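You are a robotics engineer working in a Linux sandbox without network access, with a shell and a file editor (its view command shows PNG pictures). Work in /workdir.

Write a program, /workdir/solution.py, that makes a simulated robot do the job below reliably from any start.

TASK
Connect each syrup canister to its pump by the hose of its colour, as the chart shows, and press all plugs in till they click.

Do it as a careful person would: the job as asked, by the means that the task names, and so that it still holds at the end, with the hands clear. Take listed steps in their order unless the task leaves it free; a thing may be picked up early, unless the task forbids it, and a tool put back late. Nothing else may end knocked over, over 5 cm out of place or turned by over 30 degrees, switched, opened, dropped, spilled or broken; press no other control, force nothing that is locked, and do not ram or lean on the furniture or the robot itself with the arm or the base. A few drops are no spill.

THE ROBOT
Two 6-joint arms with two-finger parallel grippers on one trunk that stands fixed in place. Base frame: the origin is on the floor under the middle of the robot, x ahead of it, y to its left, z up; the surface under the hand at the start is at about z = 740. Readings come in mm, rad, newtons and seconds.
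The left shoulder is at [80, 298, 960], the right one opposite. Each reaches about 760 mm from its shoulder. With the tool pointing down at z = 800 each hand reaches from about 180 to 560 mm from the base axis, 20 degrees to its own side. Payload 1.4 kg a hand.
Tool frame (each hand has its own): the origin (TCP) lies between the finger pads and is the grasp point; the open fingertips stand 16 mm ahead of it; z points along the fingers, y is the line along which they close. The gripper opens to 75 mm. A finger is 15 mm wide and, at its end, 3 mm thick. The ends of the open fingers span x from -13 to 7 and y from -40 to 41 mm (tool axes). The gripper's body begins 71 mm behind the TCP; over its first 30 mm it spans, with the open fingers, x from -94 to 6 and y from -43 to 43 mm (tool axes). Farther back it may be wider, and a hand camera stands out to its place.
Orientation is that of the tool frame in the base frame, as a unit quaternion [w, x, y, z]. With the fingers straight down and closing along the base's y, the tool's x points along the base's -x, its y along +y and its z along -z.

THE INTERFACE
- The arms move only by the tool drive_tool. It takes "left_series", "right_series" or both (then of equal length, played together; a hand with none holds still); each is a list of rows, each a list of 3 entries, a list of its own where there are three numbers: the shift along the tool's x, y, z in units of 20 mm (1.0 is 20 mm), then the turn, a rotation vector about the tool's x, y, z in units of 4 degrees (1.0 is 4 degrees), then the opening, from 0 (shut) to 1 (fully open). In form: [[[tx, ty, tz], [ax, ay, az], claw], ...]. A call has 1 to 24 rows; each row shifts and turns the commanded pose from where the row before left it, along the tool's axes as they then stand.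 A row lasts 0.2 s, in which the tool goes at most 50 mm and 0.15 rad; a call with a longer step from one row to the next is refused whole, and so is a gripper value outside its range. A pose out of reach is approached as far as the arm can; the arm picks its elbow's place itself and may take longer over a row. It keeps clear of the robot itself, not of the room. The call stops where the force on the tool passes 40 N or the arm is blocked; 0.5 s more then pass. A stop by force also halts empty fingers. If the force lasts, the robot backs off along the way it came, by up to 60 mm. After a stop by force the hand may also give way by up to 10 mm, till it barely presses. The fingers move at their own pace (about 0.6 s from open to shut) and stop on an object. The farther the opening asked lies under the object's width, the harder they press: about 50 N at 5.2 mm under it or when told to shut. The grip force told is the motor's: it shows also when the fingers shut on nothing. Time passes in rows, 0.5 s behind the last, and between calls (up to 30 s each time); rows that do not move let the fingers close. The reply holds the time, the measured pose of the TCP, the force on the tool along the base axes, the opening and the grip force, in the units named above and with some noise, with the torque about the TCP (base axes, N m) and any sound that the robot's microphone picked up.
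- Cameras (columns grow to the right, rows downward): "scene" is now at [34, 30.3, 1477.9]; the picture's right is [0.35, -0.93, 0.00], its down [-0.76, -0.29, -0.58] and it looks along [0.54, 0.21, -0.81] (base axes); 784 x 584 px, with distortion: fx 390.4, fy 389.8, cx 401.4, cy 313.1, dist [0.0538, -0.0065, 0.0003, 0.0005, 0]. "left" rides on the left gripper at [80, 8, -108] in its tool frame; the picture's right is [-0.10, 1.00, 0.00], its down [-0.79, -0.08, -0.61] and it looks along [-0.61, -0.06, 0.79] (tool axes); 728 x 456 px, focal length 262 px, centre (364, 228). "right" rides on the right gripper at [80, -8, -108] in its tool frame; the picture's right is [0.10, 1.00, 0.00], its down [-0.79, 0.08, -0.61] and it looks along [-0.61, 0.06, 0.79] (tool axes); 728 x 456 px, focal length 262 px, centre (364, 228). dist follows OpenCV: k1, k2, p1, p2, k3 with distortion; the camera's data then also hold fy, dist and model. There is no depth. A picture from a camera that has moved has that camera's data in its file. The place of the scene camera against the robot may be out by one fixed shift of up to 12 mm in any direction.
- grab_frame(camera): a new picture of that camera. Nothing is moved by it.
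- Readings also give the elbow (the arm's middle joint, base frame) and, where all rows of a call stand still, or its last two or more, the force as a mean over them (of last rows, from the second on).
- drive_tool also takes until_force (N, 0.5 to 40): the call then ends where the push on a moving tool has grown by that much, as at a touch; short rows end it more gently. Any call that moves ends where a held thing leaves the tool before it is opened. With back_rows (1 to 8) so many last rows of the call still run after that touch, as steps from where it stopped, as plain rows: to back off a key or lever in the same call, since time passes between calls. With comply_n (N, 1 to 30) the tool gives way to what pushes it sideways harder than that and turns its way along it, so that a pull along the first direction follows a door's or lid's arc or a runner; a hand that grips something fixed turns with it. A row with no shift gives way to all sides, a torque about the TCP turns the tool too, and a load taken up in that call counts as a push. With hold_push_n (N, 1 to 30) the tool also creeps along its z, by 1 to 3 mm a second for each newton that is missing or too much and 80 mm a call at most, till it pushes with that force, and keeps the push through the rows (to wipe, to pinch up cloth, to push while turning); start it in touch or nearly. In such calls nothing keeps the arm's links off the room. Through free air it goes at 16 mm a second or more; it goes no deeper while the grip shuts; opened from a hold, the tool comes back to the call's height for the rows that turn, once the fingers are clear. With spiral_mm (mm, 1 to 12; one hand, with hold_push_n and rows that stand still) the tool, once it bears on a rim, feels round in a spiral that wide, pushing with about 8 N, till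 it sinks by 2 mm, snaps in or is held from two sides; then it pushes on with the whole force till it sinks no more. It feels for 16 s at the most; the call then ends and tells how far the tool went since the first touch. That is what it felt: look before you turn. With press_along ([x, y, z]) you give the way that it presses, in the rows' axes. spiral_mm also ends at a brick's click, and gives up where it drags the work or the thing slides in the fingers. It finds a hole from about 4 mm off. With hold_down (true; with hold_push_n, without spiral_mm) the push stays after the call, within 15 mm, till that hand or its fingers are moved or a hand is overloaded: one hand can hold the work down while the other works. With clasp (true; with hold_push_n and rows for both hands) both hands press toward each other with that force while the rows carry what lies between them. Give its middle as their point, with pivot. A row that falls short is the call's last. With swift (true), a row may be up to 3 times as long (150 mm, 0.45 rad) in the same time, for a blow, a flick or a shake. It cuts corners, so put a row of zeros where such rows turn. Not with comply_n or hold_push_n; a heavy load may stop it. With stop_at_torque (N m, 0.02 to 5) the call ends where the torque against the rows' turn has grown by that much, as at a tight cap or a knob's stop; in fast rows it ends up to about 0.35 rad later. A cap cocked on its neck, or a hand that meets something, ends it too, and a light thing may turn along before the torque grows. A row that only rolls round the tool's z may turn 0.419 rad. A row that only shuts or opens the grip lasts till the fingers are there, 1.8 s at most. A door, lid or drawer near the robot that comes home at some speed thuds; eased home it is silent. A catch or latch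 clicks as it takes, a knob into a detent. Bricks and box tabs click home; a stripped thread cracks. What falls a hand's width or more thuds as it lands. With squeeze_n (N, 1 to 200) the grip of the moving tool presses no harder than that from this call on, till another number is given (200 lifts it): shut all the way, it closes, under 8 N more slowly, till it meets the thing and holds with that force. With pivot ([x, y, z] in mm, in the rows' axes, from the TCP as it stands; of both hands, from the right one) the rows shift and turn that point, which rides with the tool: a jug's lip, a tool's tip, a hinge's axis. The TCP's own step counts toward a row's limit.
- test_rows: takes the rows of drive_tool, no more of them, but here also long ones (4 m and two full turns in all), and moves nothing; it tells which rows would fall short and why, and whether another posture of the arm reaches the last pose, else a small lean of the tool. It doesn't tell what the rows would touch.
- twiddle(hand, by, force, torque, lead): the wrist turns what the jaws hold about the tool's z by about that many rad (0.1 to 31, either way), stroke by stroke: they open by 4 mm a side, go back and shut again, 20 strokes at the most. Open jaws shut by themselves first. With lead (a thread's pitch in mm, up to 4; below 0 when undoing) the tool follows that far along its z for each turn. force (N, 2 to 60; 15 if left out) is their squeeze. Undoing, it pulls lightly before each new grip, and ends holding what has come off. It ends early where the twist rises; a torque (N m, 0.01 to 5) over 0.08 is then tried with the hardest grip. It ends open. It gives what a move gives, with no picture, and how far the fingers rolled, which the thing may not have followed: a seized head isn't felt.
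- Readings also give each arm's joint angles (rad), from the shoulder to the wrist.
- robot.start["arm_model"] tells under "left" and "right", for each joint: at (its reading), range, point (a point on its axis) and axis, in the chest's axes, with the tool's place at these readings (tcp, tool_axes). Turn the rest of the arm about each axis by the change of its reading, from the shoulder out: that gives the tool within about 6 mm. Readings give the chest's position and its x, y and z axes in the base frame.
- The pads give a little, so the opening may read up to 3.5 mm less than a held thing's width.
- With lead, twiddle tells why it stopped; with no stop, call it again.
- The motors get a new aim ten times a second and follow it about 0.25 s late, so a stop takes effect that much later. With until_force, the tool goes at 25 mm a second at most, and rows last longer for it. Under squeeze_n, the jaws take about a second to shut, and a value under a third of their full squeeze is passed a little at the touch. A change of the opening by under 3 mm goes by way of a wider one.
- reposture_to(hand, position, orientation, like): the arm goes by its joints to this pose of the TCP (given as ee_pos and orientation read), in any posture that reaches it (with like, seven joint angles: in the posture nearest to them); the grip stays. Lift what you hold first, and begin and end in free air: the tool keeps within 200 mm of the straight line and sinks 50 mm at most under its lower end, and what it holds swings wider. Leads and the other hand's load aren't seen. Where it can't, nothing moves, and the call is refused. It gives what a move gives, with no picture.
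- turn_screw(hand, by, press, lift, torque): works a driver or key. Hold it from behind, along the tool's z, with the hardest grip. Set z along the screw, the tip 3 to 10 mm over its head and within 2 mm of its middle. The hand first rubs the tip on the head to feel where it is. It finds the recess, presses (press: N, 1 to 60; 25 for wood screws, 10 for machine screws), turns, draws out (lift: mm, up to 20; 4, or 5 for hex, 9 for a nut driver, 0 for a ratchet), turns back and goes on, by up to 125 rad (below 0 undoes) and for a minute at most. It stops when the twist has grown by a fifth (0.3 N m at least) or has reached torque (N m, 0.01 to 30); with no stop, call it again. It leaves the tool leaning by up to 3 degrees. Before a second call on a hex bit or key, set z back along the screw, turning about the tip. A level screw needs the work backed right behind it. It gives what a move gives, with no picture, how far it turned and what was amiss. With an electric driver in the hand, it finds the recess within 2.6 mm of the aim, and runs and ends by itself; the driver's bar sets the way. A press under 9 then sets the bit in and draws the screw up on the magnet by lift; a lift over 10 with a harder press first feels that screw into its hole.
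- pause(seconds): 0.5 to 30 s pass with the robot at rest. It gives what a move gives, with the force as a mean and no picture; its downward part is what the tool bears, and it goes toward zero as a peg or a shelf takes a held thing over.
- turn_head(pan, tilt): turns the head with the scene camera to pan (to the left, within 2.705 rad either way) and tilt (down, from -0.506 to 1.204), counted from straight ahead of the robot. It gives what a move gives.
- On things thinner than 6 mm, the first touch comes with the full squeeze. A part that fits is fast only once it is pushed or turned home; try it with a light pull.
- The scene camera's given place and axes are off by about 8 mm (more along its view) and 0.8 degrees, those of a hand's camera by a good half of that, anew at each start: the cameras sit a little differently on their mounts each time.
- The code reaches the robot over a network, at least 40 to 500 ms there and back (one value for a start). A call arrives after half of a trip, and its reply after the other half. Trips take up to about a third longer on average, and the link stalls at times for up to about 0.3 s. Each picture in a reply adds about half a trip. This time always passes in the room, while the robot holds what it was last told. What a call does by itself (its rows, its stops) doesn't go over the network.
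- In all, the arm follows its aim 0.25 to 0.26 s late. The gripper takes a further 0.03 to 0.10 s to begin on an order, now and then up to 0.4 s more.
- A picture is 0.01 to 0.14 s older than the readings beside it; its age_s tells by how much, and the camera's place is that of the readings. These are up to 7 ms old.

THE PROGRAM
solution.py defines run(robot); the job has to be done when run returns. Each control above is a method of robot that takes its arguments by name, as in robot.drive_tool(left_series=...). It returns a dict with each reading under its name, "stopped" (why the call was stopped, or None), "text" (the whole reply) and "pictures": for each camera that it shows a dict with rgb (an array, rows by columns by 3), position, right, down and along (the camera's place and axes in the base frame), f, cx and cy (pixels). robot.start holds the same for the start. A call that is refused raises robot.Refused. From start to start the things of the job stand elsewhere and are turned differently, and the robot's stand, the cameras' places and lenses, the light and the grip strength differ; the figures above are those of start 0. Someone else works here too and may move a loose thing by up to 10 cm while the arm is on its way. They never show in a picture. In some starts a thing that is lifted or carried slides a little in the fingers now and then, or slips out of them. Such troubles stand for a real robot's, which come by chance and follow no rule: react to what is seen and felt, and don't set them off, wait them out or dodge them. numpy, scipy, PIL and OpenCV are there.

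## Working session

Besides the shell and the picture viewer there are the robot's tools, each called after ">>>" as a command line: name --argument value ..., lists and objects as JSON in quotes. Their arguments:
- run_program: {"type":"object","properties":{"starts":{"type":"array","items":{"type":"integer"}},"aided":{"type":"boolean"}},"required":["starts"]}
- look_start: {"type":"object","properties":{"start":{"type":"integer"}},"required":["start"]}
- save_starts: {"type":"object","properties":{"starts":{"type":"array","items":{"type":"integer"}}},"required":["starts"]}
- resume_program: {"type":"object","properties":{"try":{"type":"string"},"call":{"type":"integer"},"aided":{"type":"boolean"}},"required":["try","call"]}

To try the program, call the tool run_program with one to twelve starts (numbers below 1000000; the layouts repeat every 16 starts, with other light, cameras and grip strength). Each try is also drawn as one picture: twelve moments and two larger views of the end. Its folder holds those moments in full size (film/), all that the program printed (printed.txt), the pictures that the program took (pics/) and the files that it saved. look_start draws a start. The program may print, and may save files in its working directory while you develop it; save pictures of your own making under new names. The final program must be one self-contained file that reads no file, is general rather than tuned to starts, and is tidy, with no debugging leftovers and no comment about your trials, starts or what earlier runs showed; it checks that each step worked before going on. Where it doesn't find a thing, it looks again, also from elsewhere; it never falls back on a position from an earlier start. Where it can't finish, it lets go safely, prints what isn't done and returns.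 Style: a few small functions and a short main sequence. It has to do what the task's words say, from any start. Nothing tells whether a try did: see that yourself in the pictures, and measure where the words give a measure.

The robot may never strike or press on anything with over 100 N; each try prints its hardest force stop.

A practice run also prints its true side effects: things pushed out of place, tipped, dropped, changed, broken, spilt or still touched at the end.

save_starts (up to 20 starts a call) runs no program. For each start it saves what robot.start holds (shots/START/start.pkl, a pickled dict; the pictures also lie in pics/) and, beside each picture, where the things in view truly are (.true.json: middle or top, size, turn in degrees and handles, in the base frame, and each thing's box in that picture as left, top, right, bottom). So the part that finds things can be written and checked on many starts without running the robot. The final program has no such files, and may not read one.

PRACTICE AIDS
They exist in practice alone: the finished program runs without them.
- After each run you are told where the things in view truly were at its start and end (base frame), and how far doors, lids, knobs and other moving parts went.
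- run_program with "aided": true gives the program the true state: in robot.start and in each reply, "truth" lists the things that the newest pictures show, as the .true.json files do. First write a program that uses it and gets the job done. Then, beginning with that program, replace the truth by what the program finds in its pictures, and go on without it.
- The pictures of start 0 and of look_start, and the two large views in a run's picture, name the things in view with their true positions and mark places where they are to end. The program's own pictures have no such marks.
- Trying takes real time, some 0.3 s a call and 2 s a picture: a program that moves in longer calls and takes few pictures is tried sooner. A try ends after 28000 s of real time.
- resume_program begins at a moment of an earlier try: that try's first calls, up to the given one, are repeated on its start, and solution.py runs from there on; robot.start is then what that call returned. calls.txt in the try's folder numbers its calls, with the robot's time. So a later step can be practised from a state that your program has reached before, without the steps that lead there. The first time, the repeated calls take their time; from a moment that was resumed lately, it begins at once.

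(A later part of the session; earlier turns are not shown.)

```bash
cd /workdir/dev; cat s6_job.py
```

```text
from s5_arm import *

# ---------------------------------------------------------------- the steps of the job

MOST_STEPS = 50


def calibration_views(arm):
    """Roomy postures in which the hand's camera sees the doser's marks, with what these would tell."""
    calibration, random, views = arm.calibration, np.random.default_rng(0), []
    lens = Shot(arm.side, arm.robot.start["pictures"][arm.side])
    for _ in range(4000):
        bearing, pitch, roll = random.uniform([-1.3, -1.1, -1.2], [1.3, 0.5, 1.2])
        R = turn(bearing * UP) @ turn([0, pitch, 0]) @ turn(roll * np.cos(pitch) ** 2 * UP) @ np.diag([-1, 1, -1])
        tool = pose(R, calibration.doser[:3, 3] + random.uniform([-170, -300, 50], [100, 300, 230]))
        q = arm.linkage.solve(tool)
        if arm.linkage.margin(q) < 0.15:
            continue
        T = tool @ calibration.mount[arm.side]
        marks = calibration.facing(T)
        pixels = lens.project(apply(calibration.doser, MARKS[marks]), T)
        across, down = abs(pixels[:, 0] - lens.centre[0]), pixels[:, 1] - lens.centre[1]
        marks = marks[lens.inside(pixels, 20) & ((down < -40) | (across > 210) | ((across < 50) & (down < 70)))]
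        if len(marks) >= 6 and arm.room.strain(arm.side, q, 75, 50) == 0:
            J = lens.sensitivity(apply(calibration.doser, MARKS[marks]), T).reshape(-1, 6)
            known = np.linalg.inv(calibration.SHAKE + np.linalg.inv(J.T @ J / calibration.PIXEL ** 2 + 1e-3 * np.eye(6)))
            G = calibration.camera(arm.side, T)[1]
            views.append((q, len(marks) >= 10 and {0, 5} <= set(marks % 6), G, known))
        if len(views) == 120:
            break
    return views


def calibrate(arm):
    """Looks at the doser from the postures that tell most about the arm's errors."""
    calibration, views, shots, learnt = arm.calibration, calibration_views(arm), [], 0

    def worth(view):
        q, whole, G, known = view
        gain = np.linalg.slogdet(np.eye(6) + known @ G @ calibration.covariance @ G.T)[1]
        return gain - 0.3 * abs(q - arm.q).max() + 100 * (whole and not learnt)

    while learnt < 7 and len(shots) < 14 and views:
        q = views.pop(int(np.argmax([worth(view) for view in views])))[0]
        try:
            arm.travel(q, 75)
        except Trouble as trouble:
            log('calibrate', trouble)  #dev
            continue
        shots.append(arm.look())
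        learnt += calibration.learn(shots[-1])
        log('view', arm.side, q, len(shots[-1].marks))  #dev
    if learnt < 4:
        raise Trouble(f"the {arm.side} hand's camera does not find the doser")
    calibration.learn_fingertips(arm.side, shots)


def viewpoints(arm, point, depths, turns=()):
    """Postures in which the hand's camera has a point in the clear part of its picture, each with the camera's pose."""
    mount, upright = arm.calibration.mount[arm.side], frame(-UP, arm.linkage.base - point, 0)
    turns = [*turns] + [upright @ pose(turn([0, pitch, 0]) @ turn(roll * UP), 0)
                        for pitch in (-0.4, 0, 0.4) for roll in (-1, -0.5, 0, 0.5, 1)]
    for T, aside, ahead, depth in itertools.product(turns, (-120, 0, 120), (-25, -60, -90), depths):
        tool = pose(T[:3, :3], point - T[:3, :3] @ apply(mount, [aside, ahead, depth]))
        q = arm.linkage.solve(tool)
        if arm.linkage.margin(q) > 0.1:
            yield q, tool @ mount


def best_view(arm, options, then=None):
    """The cheapest of these postures, with its strain, that a free way leads to, and from it on to another; or None."""
    room, thickets, rated = arm.room, arm.room.thickets(), []
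    for cost, q in sorted(options, key=lambda o: o[0]):
        if len(rated) < 8 or cost < rated[7][0]:
            cost += room.strain(arm.side, q, 40, 35) + room.tangle(arm.side, q, thickets) / 15
            rated = sorted(rated + [(cost, q)], key=lambda o: o[0])
    for cost, q in rated[:8]:
        if cost < np.inf and room.route(arm.side, arm.q, q, 40) and (then is None or room.route(arm.side, q, then, 40)):
            return q
    return None


def look_at(arms, points, depths):
    """A picture in which the points show as large as can be, taken by the nearest hand that can do that."""
    for arm in sorted(arms, key=lambda a: np.linalg.norm(points.mean(0) - a.linkage.base)):
        options = []
        for q, T in viewpoints(arm, points.mean(0), depths):
            across, down, depth = apply(invert(T), points).T
            if (abs(across) < 1.1 * depth).all() and (abs(down / depth + 0.4) < 0.33).all():
                size = min((T[2, 3] - points[:, 2]) / np.linalg.norm(points - T[:3, 3], axis=1) / depth)
                options.append((5 * arm.room.hides(points.mean(0) + 15 * UP, T[:3, 3]) - 900 * size, q))
        q = best_view(arm, options)
        if q is not None:
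            arm.travel(q, 40)
            shot = arm.look()
            arm.calibration.learn(shot)
            arm.park()
            return shot
    raise Trouble("no hand finds a place to look from")


def side_view(arm, plan):
    """A roomy posture from which the hand's camera sees the plug well aside of how it will see it from the hover."""
    centre, pin, hover, options = plan.plug.centre, plan.plug.pin, hover_tool(plan.grasp), []
    for q, T in viewpoints(arm, centre, (175, 230), [hover]):
        sight, angle = T[:3, 3] - centre, parallax(plan.plug, T[:3, 3], (hover @ arm.calibration.mount[arm.side])[:3, 3])
        if angle > 0.4 and abs(unit(sight) @ pin) < 0.75:
            cost = 5 * arm.room.hides(centre, T[:3, 3]) + np.linalg.norm(sight) / 80 - 2 * min(angle, 0.65)
            options.append((cost + abs(q - plan.grasp.q).max() / 2, q))
    q = best_view(arm, options, arm.solve(hover))
    return arm.solve(hover) if q is None else q


def loose_plugs(room, shot, colour, near=None):
    """The plugs in a picture that lie over the table, and no farther from a connected end than a hose is long."""
    sockets = room.sockets_of(colour)
    return [plug for plug in find_plugs(shot, colour, room.calibration.doser, sockets, near)
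            if room_on_table(room.outline, plug.centre) > 5
            and all(np.linalg.norm(plug.centre - room.socket(socket)) < HOSE_LENGTH for socket in sockets)]


def plug_near(room, shot, colour, expected):
    """The likeliest plug within 150 mm of a place, or None."""
    options = [(np.linalg.norm(p.centre - expected) - 150 * p.quality, p) for p in loose_plugs(room, shot, colour, expected)
               if np.linalg.norm(p.centre - expected) < 150]
    return cheapest(options, (0, None))[1]


def fit_to_both(room, shots, colour, plugs):
    """The plug that fits two pictures best, given how it looks in each."""
    guesses = [p for p in plugs if p] + ([triangulate(shots, plugs)] if all(plugs) else [])
    fits = [fit_plug(shots, colour, p, room.ground(p.centre)) for p in guesses if -10 < p.centre[2] - room.calibration.table < 200]
    return max(fits, key=lambda p: p.quality, default=Plug(None, None, 0))


def look_from_aside(arm, colour, plan, earlier):
    """A picture from aside, the plug as that alone shows it, and the plug as it fits an earlier picture too."""
    arm.travel(side_view(arm, plan), plan.grasp.opening + 12)
    aside = arm.room.sort_colours(arm.look())
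    first = plug_near(arm.room, aside, colour, plan.plug.centre)
    plug = fit_to_both(arm.room, [earlier, aside], colour, [plan.plug, first])
    log('side view', first, plug, shot=aside, plug=plug)  #dev
    return aside, first, plug if plug.quality > 0.6 else first


def look_twice(arm, planner, plan, earlier):
    """Looks at the plug from aside and from above. Gives the plan for it as it lies, with the hand over it, and both
    pictures; what does not lie as expected is noted."""
    room, colour, expected = arm.room, planner.colour, plan.plug.centre
    (aside, first, plug), above = look_from_aside(arm, colour, plan, earlier), None
    for looks in range(4):
        if plug is None or plug.quality < 0.45:
            room.corrections[colour].append((expected, None))
            raise Trouble(f"no {colour} plug lies where one was expected")
        room.loose_ends[colour] = plug.centre
        plan = planner.revised(plan, plug)
        log('revised', plan)  #dev
        if plan.cost == np.inf:
            break
        miss, twist = gap(hover_tool(plan.grasp), arm.tool)
        if above and miss < 15 and twist < 0.3:
            return plan, aside, above
        arm.travel(arm.solve(hover_tool(plan.grasp)), plan.grasp.opening + 12)
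        if looks == 3 and plug.quality > 0.75:
            return plan, aside, above
        above = room.sort_colours(arm.look())
        plug = fit_plug([aside, above], colour, plug, room.ground(plug.centre))
        if plug.quality < 0.72:
            other = fit_to_both(room, [aside, above], colour, [first, plug_near(room, above, colour, plan.plug.centre)])
            plug = max(plug, other, key=lambda p: p.quality)
        log('top view', plug, shot=above, plug=plug)  #dev
    room.corrections[colour].append((expected, plug))
    raise Trouble(f"the {arm.side} hand cannot take the {colour} plug as it lies")


def examine(arm, planner, plan, scene):
    """The plan for the plug as it truly lies. Pictures that disagree, or that are too much alike, are taken anew."""
    plan, aside, above = look_twice(arm, planner, plan, scene)
    if plan.plug.quality < 0.8 or parallax(plan.plug, aside.T[:3, 3], above.T[:3, 3]) < 0.27:
        log('AGAIN', plan.plug, parallax(plan.plug, aside.T[:3, 3], above.T[:3, 3]))  #dev
        plan = look_twice(arm, planner, plan, above)[0]
    return plan


def holds_plug(arm):
    return arm.claw == 0 and HELD_OPENING - 2 < arm.opening < HELD_OPENING + 2.5


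def check_grip(arm):
    if not holds_plug(arm):
        raise Trouble(f"the {arm.side} hand does not hold a plug: its opening is {arm.opening:.1f} mm")


def close_on(arm, grasp):
    """Comes down from the hover, and shuts the fingers."""
    tool, middle = grasp.place @ invert(grasp.held), grasp.held[:3, 3]
    near, low = (arm.solve(shifted(tool, height * upward(tool))) for height in (9, -1.5))

    def too_high():
        return apply(arm.tool, middle)[2] - grasp.place[2, 3]

    arm.grip(grasp.opening)
    arm.follow([arm.solve(shifted(tool, 30 * upward(tool))), near], 15)
    arm.settle(near, middle)
    arm.drive([arm.aim + low - near], 6)
    for _ in range(3):
        if too_high() > 1.2:
            arm.drive([arm.aim + 0.8 * (low - arm.q)], 6)
    log('down', (arm.tool @ grasp.held)[:3, 3] - grasp.place[:3, 3])  #dev
    if too_high() > 4.5 + (grasp.opening - HELD_OPENING) / 2 * abs(grasp.place[2, 1]):
        arm.give_up("something lies in the way of the fingers")
    arm.grip(0)
    log('shut', arm.opening, (arm.tool @ grasp.held)[:3, 3] - grasp.place[:3, 3])  #dev


def pick_up(arm, grasp):
    """Takes a plug; gives its frame in the tool's, as the fingers have come to lie."""
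    close_on(arm, grasp)
    if not holds_plug(arm):
        arm.give_up(f"the {arm.side} hand has missed the plug")
    held = shifted(grasp.held, (apply(invert(arm.tool), grasp.place[:3, 3]) - grasp.held[:3, 3]) * [1, 0, 1])
    arm.shift(HOVER * upward(grasp.place))
    check_grip(arm)
    return held


def drag(arm, plan):
    """Takes a hose by a stretch of it, and draws it over the table."""
    arm.travel(arm.solve(hover_tool(plan.grasp)), plan.grasp.opening)
    close_on(arm, plan.grasp)
    if arm.opening < HOSE_RADIUS / 2:
        arm.give_up(f"the {arm.side} hand has missed the hose")
    arm.shift(15 * UP, plan.goal.place[:3, 3] - plan.grasp.place[:3, 3], -10 * UP)
    arm.grip(28)


def grip_in_socket(arm, grasp):
    """Grips a plug that stands in a socket, coming from behind."""
    tool = grasp.place @ invert(grasp.held)
    arm.travel(arm.solve(shifted(tool, arm.way_back(tool) + 20 * UP)), 34)
    arm.follow([arm.solve(shifted(tool, arm.way_back(tool) / 4)), grasp.q], 10)
    arm.settle(grasp.q, grasp.held[:3, 3])
    arm.grip(0)
    log('gripped', arm.opening)  #dev


def draw_up(arm, held):
    """Pulls the held plug up from a socket, no harder than that takes."""
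    tool, q = arm.tool, arm.q
    above = arm.linkage.reach(q, arm.linkage.key(q) + [0, 0, 25, 0, 0, 0])
    for force in (0, 6, 10, 14, 18):
        arm.drive([above - arm.error(above) - arm.linkage.give(q, held, force)], 12)
        log('pull', force, (arm.tool @ held)[2, 3] - (tool @ held)[2, 3], arm.opening, arm.reply[arm.side + '_ft_force'])  #dev
        check_grip(arm)
        if (arm.tool @ held)[2, 3] > (tool @ held)[2, 3] + 15:
            return arm.shift(tool[:3, 3] + HOVER * UP - arm.tool[:3, 3])
    arm.give_up("the plug does not come out of its socket")


def carry(arm, planner, plan, bend=0):
    """Takes the held plug to the hover over its goal. If it is lost on the way, its hose may be caught."""
    try:
        if planner.colour in arm.room.snagged and planner.anchor is None:
            arm.follow(planner.unhook(arm.side, arm.q), 15)
        arm.follow(planner.carry(plan, arm.q, bend), 28)
        check_grip(arm)
    except Trouble:
        if not holds_plug(arm):
            arm.room.snagged.add(planner.colour)
        raise
    arm.room.snagged.discard(planner.colour)


def lay_down(arm, planner, plan):
    arm.room.bent.add(planner.colour)
    carry(arm, planner, plan)
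    arm.follow([arm.solve(shifted(plan.goal.place @ invert(plan.goal.held), height * UP)) for height in (25, 1)], 12)
    arm.grip(28)


class Insertion:
    """Feels for a socket with the pin of the held plug, and presses the plug home. Places are counted from the
    socket's rim: ahead of the hand, aside, and down."""

    FUNNEL, USUAL = 2.2, 2.0
    SPOTS = np.mgrid[-9:16:0.5, -5:5.1:0.5].reshape(2, -1).T
    CHANCE = np.prod((1 + ((SPOTS - [USUAL, 0]) / [3, 3]) ** 2) ** [-0.8, -3.5], axis=1)

    def __init__(self, arm, colour, socket, plan):
        shot = arm.look()
        arm.calibration.learn(shot)
        farther = protrusion(shot, colour, shot.correction @ arm.tool @ plan.goal.held)
        self.arm, self.angle, self.give, self.entry = arm, plan.angle, np.zeros(6), None
        self.held = plan.goal.held @ pose(np.eye(3), farther * UP)
        self.place = invert(shot.correction) @ pose(plan.goal.place[:3, :3], arm.room.socket(socket) + GRIP_FRONT * UP)
        log('hover', shot.marks, self.place[:3, 3] - plan.goal.place[:3, 3], farther, shot=shot, held=self.held, tool=arm.tool)  #dev

    def posture(self, spot, depth):
        """The posture with the pin's tip at a place."""
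        return self.arm.solve(self.place @ pose(np.eye(3), [*spot, depth - PIN_LENGTH]) @ invert(self.held))

    def where(self):
        """The place of the pin's tip; the links bend under the push."""
        bend = self.arm.calibration.x[Calibration.SAG[self.arm.side]] * STIFFNESS * self.give
        tool = self.arm.linkage.tool(self.arm.q - bend)
        return apply(invert(self.place) @ tool @ self.held, PIN_LENGTH * UP)
< truncated lines 307-336 >
        self.press(spot, (2, 9), 5, arm.aim - arm.reading)
        self.entry = self.where()[:2]
        if 2.2 < self.where()[2] < 5.5 and not self.clicked:
            self.press(self.entry, [12], 9)
        return self.clicked or self.where()[2] > 3.4

    def find(self):
        """Probes where the socket most likely is, given where the pin has met the rim so far. A rim that is met too
        early tells that the plug sticks out farther than was seen."""
        chance, drift, self.arm.heard = self.CHANCE, np.zeros(2), ""
        for _ in range(20):
            spot = self.SPOTS[(np.exp(-(distances(self.SPOTS, self.SPOTS) / self.FUNNEL) ** 4) @ chance).argmax()]
            if self.probe(spot - drift):
                return
            *met, depth = self.where()
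            drift = np.clip(drift + 0.6 * (met - spot), [-5, -3], [5, 3])
            if depth < -2.2:
                self.held, chance = self.held @ pose(np.eye(3), (0.8 - depth) * UP), self.CHANCE
            chance = chance * (1 - 0.85 * np.exp(-(np.linalg.norm(self.SPOTS - met, axis=1) / self.FUNNEL) ** 4))
        self.arm.give_up("the pin does not find the socket")

    def straighten(self):
        """A socket that is found far ahead tells that the plug leans back. With the grip eased, the hand goes back
        over the socket, and the plug turns upright between the fingers."""
        x, y, depth = self.where()
        if self.clicked or x < self.USUAL + 3.5:
            return
        spot = aim = np.array([self.USUAL + 0.35 * (x - self.USUAL), y])
        log('STRAIGHTEN', self.where())  #dev
        self.arm.squeeze(5)
        try:
            for _ in range(3):
                self.press(aim, [depth + 2], 4)
                aim = aim + 0.7 * (spot - self.where()[:2])
        finally:
            self.arm.squeeze(200)
        self.entry = self.where()[:2]

    def regrip(self):
        """Lets the plug stand in the socket, and grips it anew, upright and a little higher."""
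        spot = np.maximum(self.where()[:2] / 2, [0.5, -np.inf])
        self.held = plug_in_hand(self.angle)
        self.arm.grip(24)
        self.arm.follow([self.posture(spot, -8), self.posture(spot, 6.5)], 8)
        self.arm.settle(self.posture(spot, 6.5), self.held[:3, 3])
        self.arm.grip(0)
        self.entry = self.where()[:2]
        log('regrip', self.where(), self.arm.opening)  #dev
        check_grip(self.arm)

    def press_home(self):
        """Presses harder and harder till the plug clicks. One that sticks is gripped anew."""
        for strongest in (19, 22, 22):
            spot = self.where()[:2]
            for force in (9, 11, 13, 16, 19, 22):
                if force <= strongest and not (self.clicked or self.tipped):
                    self.press(spot, [PIN_LENGTH + 3], force)
            stands, self.give = self.where()[2] > 6.5 and not self.tipped, np.zeros(6)
            self.arm.drive([self.arm.reading], 25)
            if self.clicked or not stands:
                break
            self.regrip()
        if not self.clicked:
            self.arm.give_up("the plug does not click")


class Job:
    def __init__(self, robot):
        self.robot, self.calibration = robot, Calibration(robot.start)
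        self.room = Room(self.calibration)
        self.arms = {side: Arm(robot, side, self.room) for side in SIDES}
        self.wanted, self.colour = {}, None
        self.failures, self.misses, self.redone = Counter(), Counter(), Counter()

    def clear_hands(self):
        for arm in self.arms.values():
            arm.park()

    def scene(self):
        """A scene picture with both hands out of the way."""
        self.clear_hands()
        shot = Shot("scene", self.robot.grab_frame(camera="scene")["pictures"]["scene"])
        self.calibration.place(shot)
        return shot

    def find_things(self):
        """Finds the doser, the chart and the table, and turns the head if they are not all in view."""
        pan, tilt = self.robot.start["head pan, tilt"]
        for more_pan, more_tilt in ((0, -0.15), (0.35, 0), (-0.35, 0), (0, 0.15), (0, 0)):
            try:
                shot = self.scene()
                self.calibration.begin(find_doser(shot))
                self.calibration.learn(shot)
                return self.room.map_out(shot)
            except Trouble as trouble:
                print(trouble)
                self.robot.turn_head(pan=pan + more_pan, tilt=min(tilt + more_tilt, 1.2))
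        raise Trouble("the doser and its chart are not found")

    def calibrate_arms(self):
        for arm in self.arms.values():
            calibrate(arm)
            arm.park()

    def read_chart(self):
        """Pairs the chart's numbers with those at the pumps and its names with those on the lids, by their looks."""
        digits, names = np.zeros((6, 6)), np.zeros((6, 6))
        for depths in ((115, 135, 160), (150, 175), (190,)):
            scene = self.scene()
            rows = self.room.map_out(scene)
            digits += compare_digits(scene, rows, self.calibration.doser)
            for lids in ([0, 1, 2], [3, 4, 5]):
                close_up = look_at(self.arms.values(), apply(self.calibration.doser, LID_NAMES[lids]), depths)
                names[:, lids] += compare_names(scene, rows, self.calibration.doser, close_up, lids)
            (pumps, lead), (canisters, other_lead) = pair_up(digits), pair_up(names)
            log('chart', list(rows), pumps, canisters, lead, other_lead, np.diag(names), cal=self.calibration.x.copy(), outline=self.room.outline)  #dev
            if min(lead, other_lead) > 0.08:
                self.wanted = {colour: (int(pump), 6 + int(canister)) for colour, pump, canister in zip(rows, pumps, canisters)}
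                return
        raise Trouble("the chart cannot be read")

    def survey(self):
        """A scene picture, from which the places of the hoses are noted, and the sockets that have come empty."""
        room = self.room
        shot = room.sort_colours(self.scene())
        spots = dark_spots(shot.rgb)
        room.hoses = {colour: hose_places(shot, colour, self.calibration.table) for colour in HUES}
        for socket, colour in list(room.seated.items()):
            if shows_empty(shot, room.socket(socket), spots):
                print(f"a {colour} plug has come out of its socket")
                del room.seated[socket]
                room.unsure.clear()
        self.calibration.covered, room.loose_ends = list(room.seated), {}
        log('survey', room.seated, room.unsure, shot=shot)  #dev
        return shot

    def pictures(self, scene):
        """The scene picture, and then those that the hands take at both ends of the doser."""
        yield scene
        for y in (250, -250):
            try:
                yield self.room.sort_colours(look_at(self.arms.values(), apply(self.calibration.doser, [[-70, y, -DOSER_HEIGHT]]), [260]))
            except Trouble as trouble:
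                print(trouble)
                self.clear_hands()

    def unfinished(self):
        return [c for c, sockets in self.wanted.items() if any(s not in self.room.seated or s in self.room.unsure for s in sockets)]

    def planner(self, colour):
        return Planner(self.room, colour, [socket for socket in self.wanted[colour] if socket not in self.room.seated])

    def reluctance(self, colour, scene):
        """A hose that is begun comes first, then one that lies on top, and one that goes to a middle canister."""
        if self.room.sockets_of(colour):
            return 4 * self.failures[colour] - 30
        return 4 * self.failures[colour] + 5 * lies_under(scene, colour) + abs(self.wanted[colour][1] - 8.5)

    def choose(self, shot, queue):
        """The loose plug in a picture that is best taken next, as its cost, its planner, its plan and the picture."""
        best = np.inf, None, NO_PLAN, shot
        for reluctance, colour in queue:
            if reluctance + 1 < best[0] and len(self.room.sockets_of(colour)) < 2:
                planner, corrections = self.planner(colour), self.room.corrections[colour][::-1]
                for plug in loose_plugs(self.room, shot, colour):
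                    plug = next((better for at, better in corrections if np.linalg.norm(at - plug.centre) < 15), plug)
                    if plug:
                        plan, doubt = planner.best(plug), 30 * max(0, 0.8 - plug.quality)
                        cost = reluctance + plan.cost + doubt + self.room.clutter(plug, colour) + planner.outlook(plug)
                        log('candidate', colour, plug, plan, round(self.room.clutter(plug, colour), 1), round(planner.outlook(plug), 1))  #dev
                        best = cheapest([best, (cost, planner, plan, shot)], best)
        return best

    def find_plug(self, scene, queue):
        """The planner, the plan and the picture for the next plug; an awkward one is taken only if no better one shows."""
        best = None
        for shot in self.pictures(scene):
            best = cheapest([best, self.choose(shot, queue)])
            if best and best[2].cost < 12:
                break
        return best and best[1:]

    def bring(self, planner, plan, shot):
        """Takes a loose plug to its socket and presses it in, or moves it to a stage."""
        arm, room, self.colour = self.arms[plan.side], self.room, planner.colour
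        self.robot.colour = planner.colour  #dev
        log('CHOSEN', planner.colour, planner.socket, plan)  #dev
        bend, room.loose_ends = room.bend(plan.plug, self.colour), {self.colour: plan.plug.centre}
        plan = examine(arm, planner, plan, shot)
        room.loose_ends, room.corrections[self.colour] = {}, []
        if planner.carry(plan, arm.q, bend) is None:
            room.shunned[arm.side].append(plan.goal.q)
            raise Trouble(f"the {arm.side} arm would find no free way with the {self.colour} plug")
        self.deliver(arm, planner, plan._replace(goal=plan.goal._replace(held=pick_up(arm, plan.grasp))), bend)

    def deliver(self, arm, planner, plan, bend=0):
        """Takes the held plug to its goal. If it will not go into its socket, it is laid down at a stage or put back."""
        if not plan.seats:
            return lay_down(arm, planner, plan)
        try:
            carry(arm, planner, plan, bend)
            self.insert(arm, planner.socket, plan)
        except Trouble as trouble:
            self.room.bent.add(self.colour)
            if not holds_plug(arm):
                raise
            print(trouble)
            self.take_out(arm, plan, planner.socket)
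            back = plan._replace(cost=100, goal=plan.grasp, seats=False)
            lay_down(arm, planner, planner.staging(arm.side, plan.plug, plan.angle, plan.grasp, best=back))
            raise Trouble(f"the {self.colour} plug is laid down again")

    def insert(self, arm, socket, plan):
        """Finds the socket and presses the plug in; till it has clicked, it counts as unsure."""
        insertion = Insertion(arm, self.colour, socket, plan)
        insertion.find()
        self.room.seated[socket] = self.colour
        self.room.unsure.add(socket)
        insertion.straighten()
        insertion.press_home()
        self.room.unsure.discard(socket)
        self.misses[self.colour] = 0
        log('SEATED', self.colour, socket)  #dev

    def take_out(self, arm, plan, socket):
        draw_up(arm, plan.grasp.held)
        self.forget(socket)

    def forget(self, socket):
        self.room.seated.pop(socket, None)
        self.room.unsure.discard(socket)

    def redo(self, socket):
        """Takes a plug out and seats it again, with its hose laid out anew; every third time it is laid down instead."""
        self.redone[self.colour] += 1
        course = self.room.course(socket)
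        del self.room.seated[socket]
        planner = self.planner(self.colour)
        plan = planner.pulling(socket, course, self.redone[self.colour] % 3 > 0)
        self.room.seated[socket] = self.colour
        log('UNPLUG', self.colour, socket, round(np.degrees(course)), plan, plan.grasp and np.degrees(np.arctan2(*plan.grasp.place[1::-1, 0])).round())  #dev
        if plan.cost == np.inf:
            raise Trouble(f"no hand can take the {self.colour} plug out")
        arm = self.arms[plan.side]
        grip_in_socket(arm, plan.grasp)
        if arm.opening < HOSE_RADIUS:
            self.forget(socket)
        check_grip(arm)
        self.take_out(arm, plan, socket)
        self.deliver(arm, planner, plan)
        self.failures[self.colour] += 1

    def draw_out(self, scene):
        plan = self.planner(self.colour).dragging(scene.T[:3, 3])
        log('DRAG', self.colour, plan, plan.goal and (plan.goal.place - plan.grasp.place)[:3, 3].round())  #dev
        self.misses[self.colour] = 0
        if plan.cost == np.inf:
            raise Trouble(f"neither the {self.colour} hose nor a plug of it is seen within reach")
        drag(self.arms[plan.side], plan)
        self.failures[self.colour] += 1

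    def step(self, scene):
        """Brings on the hose that is next in turn. If its loose plugs cannot be had, it is begun anew or drawn out."""
        queue = sorted((self.reluctance(colour, scene), colour) for colour in self.unfinished())
        self.colour = queue[0][1]
        self.robot.colour = self.colour  #dev
        plugged = self.room.sockets_of(self.colour)
        unsure = [socket for socket in plugged if socket in self.room.unsure]
        if not unsure and self.misses[self.colour] < 3:
            found = self.find_plug(scene, queue[:1] if plugged else queue)
            if found:
                return self.bring(*found)
            if plugged:
                self.room.snagged.add(self.colour)
        self.room.corrections[self.colour] = []
        if plugged:
            self.redo((unsure or plugged)[0])
        else:
            self.draw_out(scene)

    def connect_all(self):
        for _ in range(MOST_STEPS):
            scene = self.survey()
            if not self.unfinished():
                return
            try:
                self.step(scene)
            except Exception as trouble:
                if not isinstance(trouble, Trouble): log('CRASH', __import__('traceback').format_exc())  #dev
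                print(trouble)
                self.failures[self.colour] += 1
                self.misses[self.colour] += 1

    def report(self):
        missing = self.unfinished() if self.wanted else list(HUES)
        print("not connected: " + ", ".join(missing) if missing else "all six hoses are connected, and all plugs have clicked")


def run(robot):
    robot = Spy(robot)  #dev
    job = Job(robot)
    try:
        job.find_things()
        job.calibrate_arms()
        job.read_chart()
        job.connect_all()
    except Exception as trouble:
        if not isinstance(trouble, Trouble): log('CRASH', __import__('traceback').format_exc())  #dev
        print(trouble)
    job.clear_hands()
    job.report()
```

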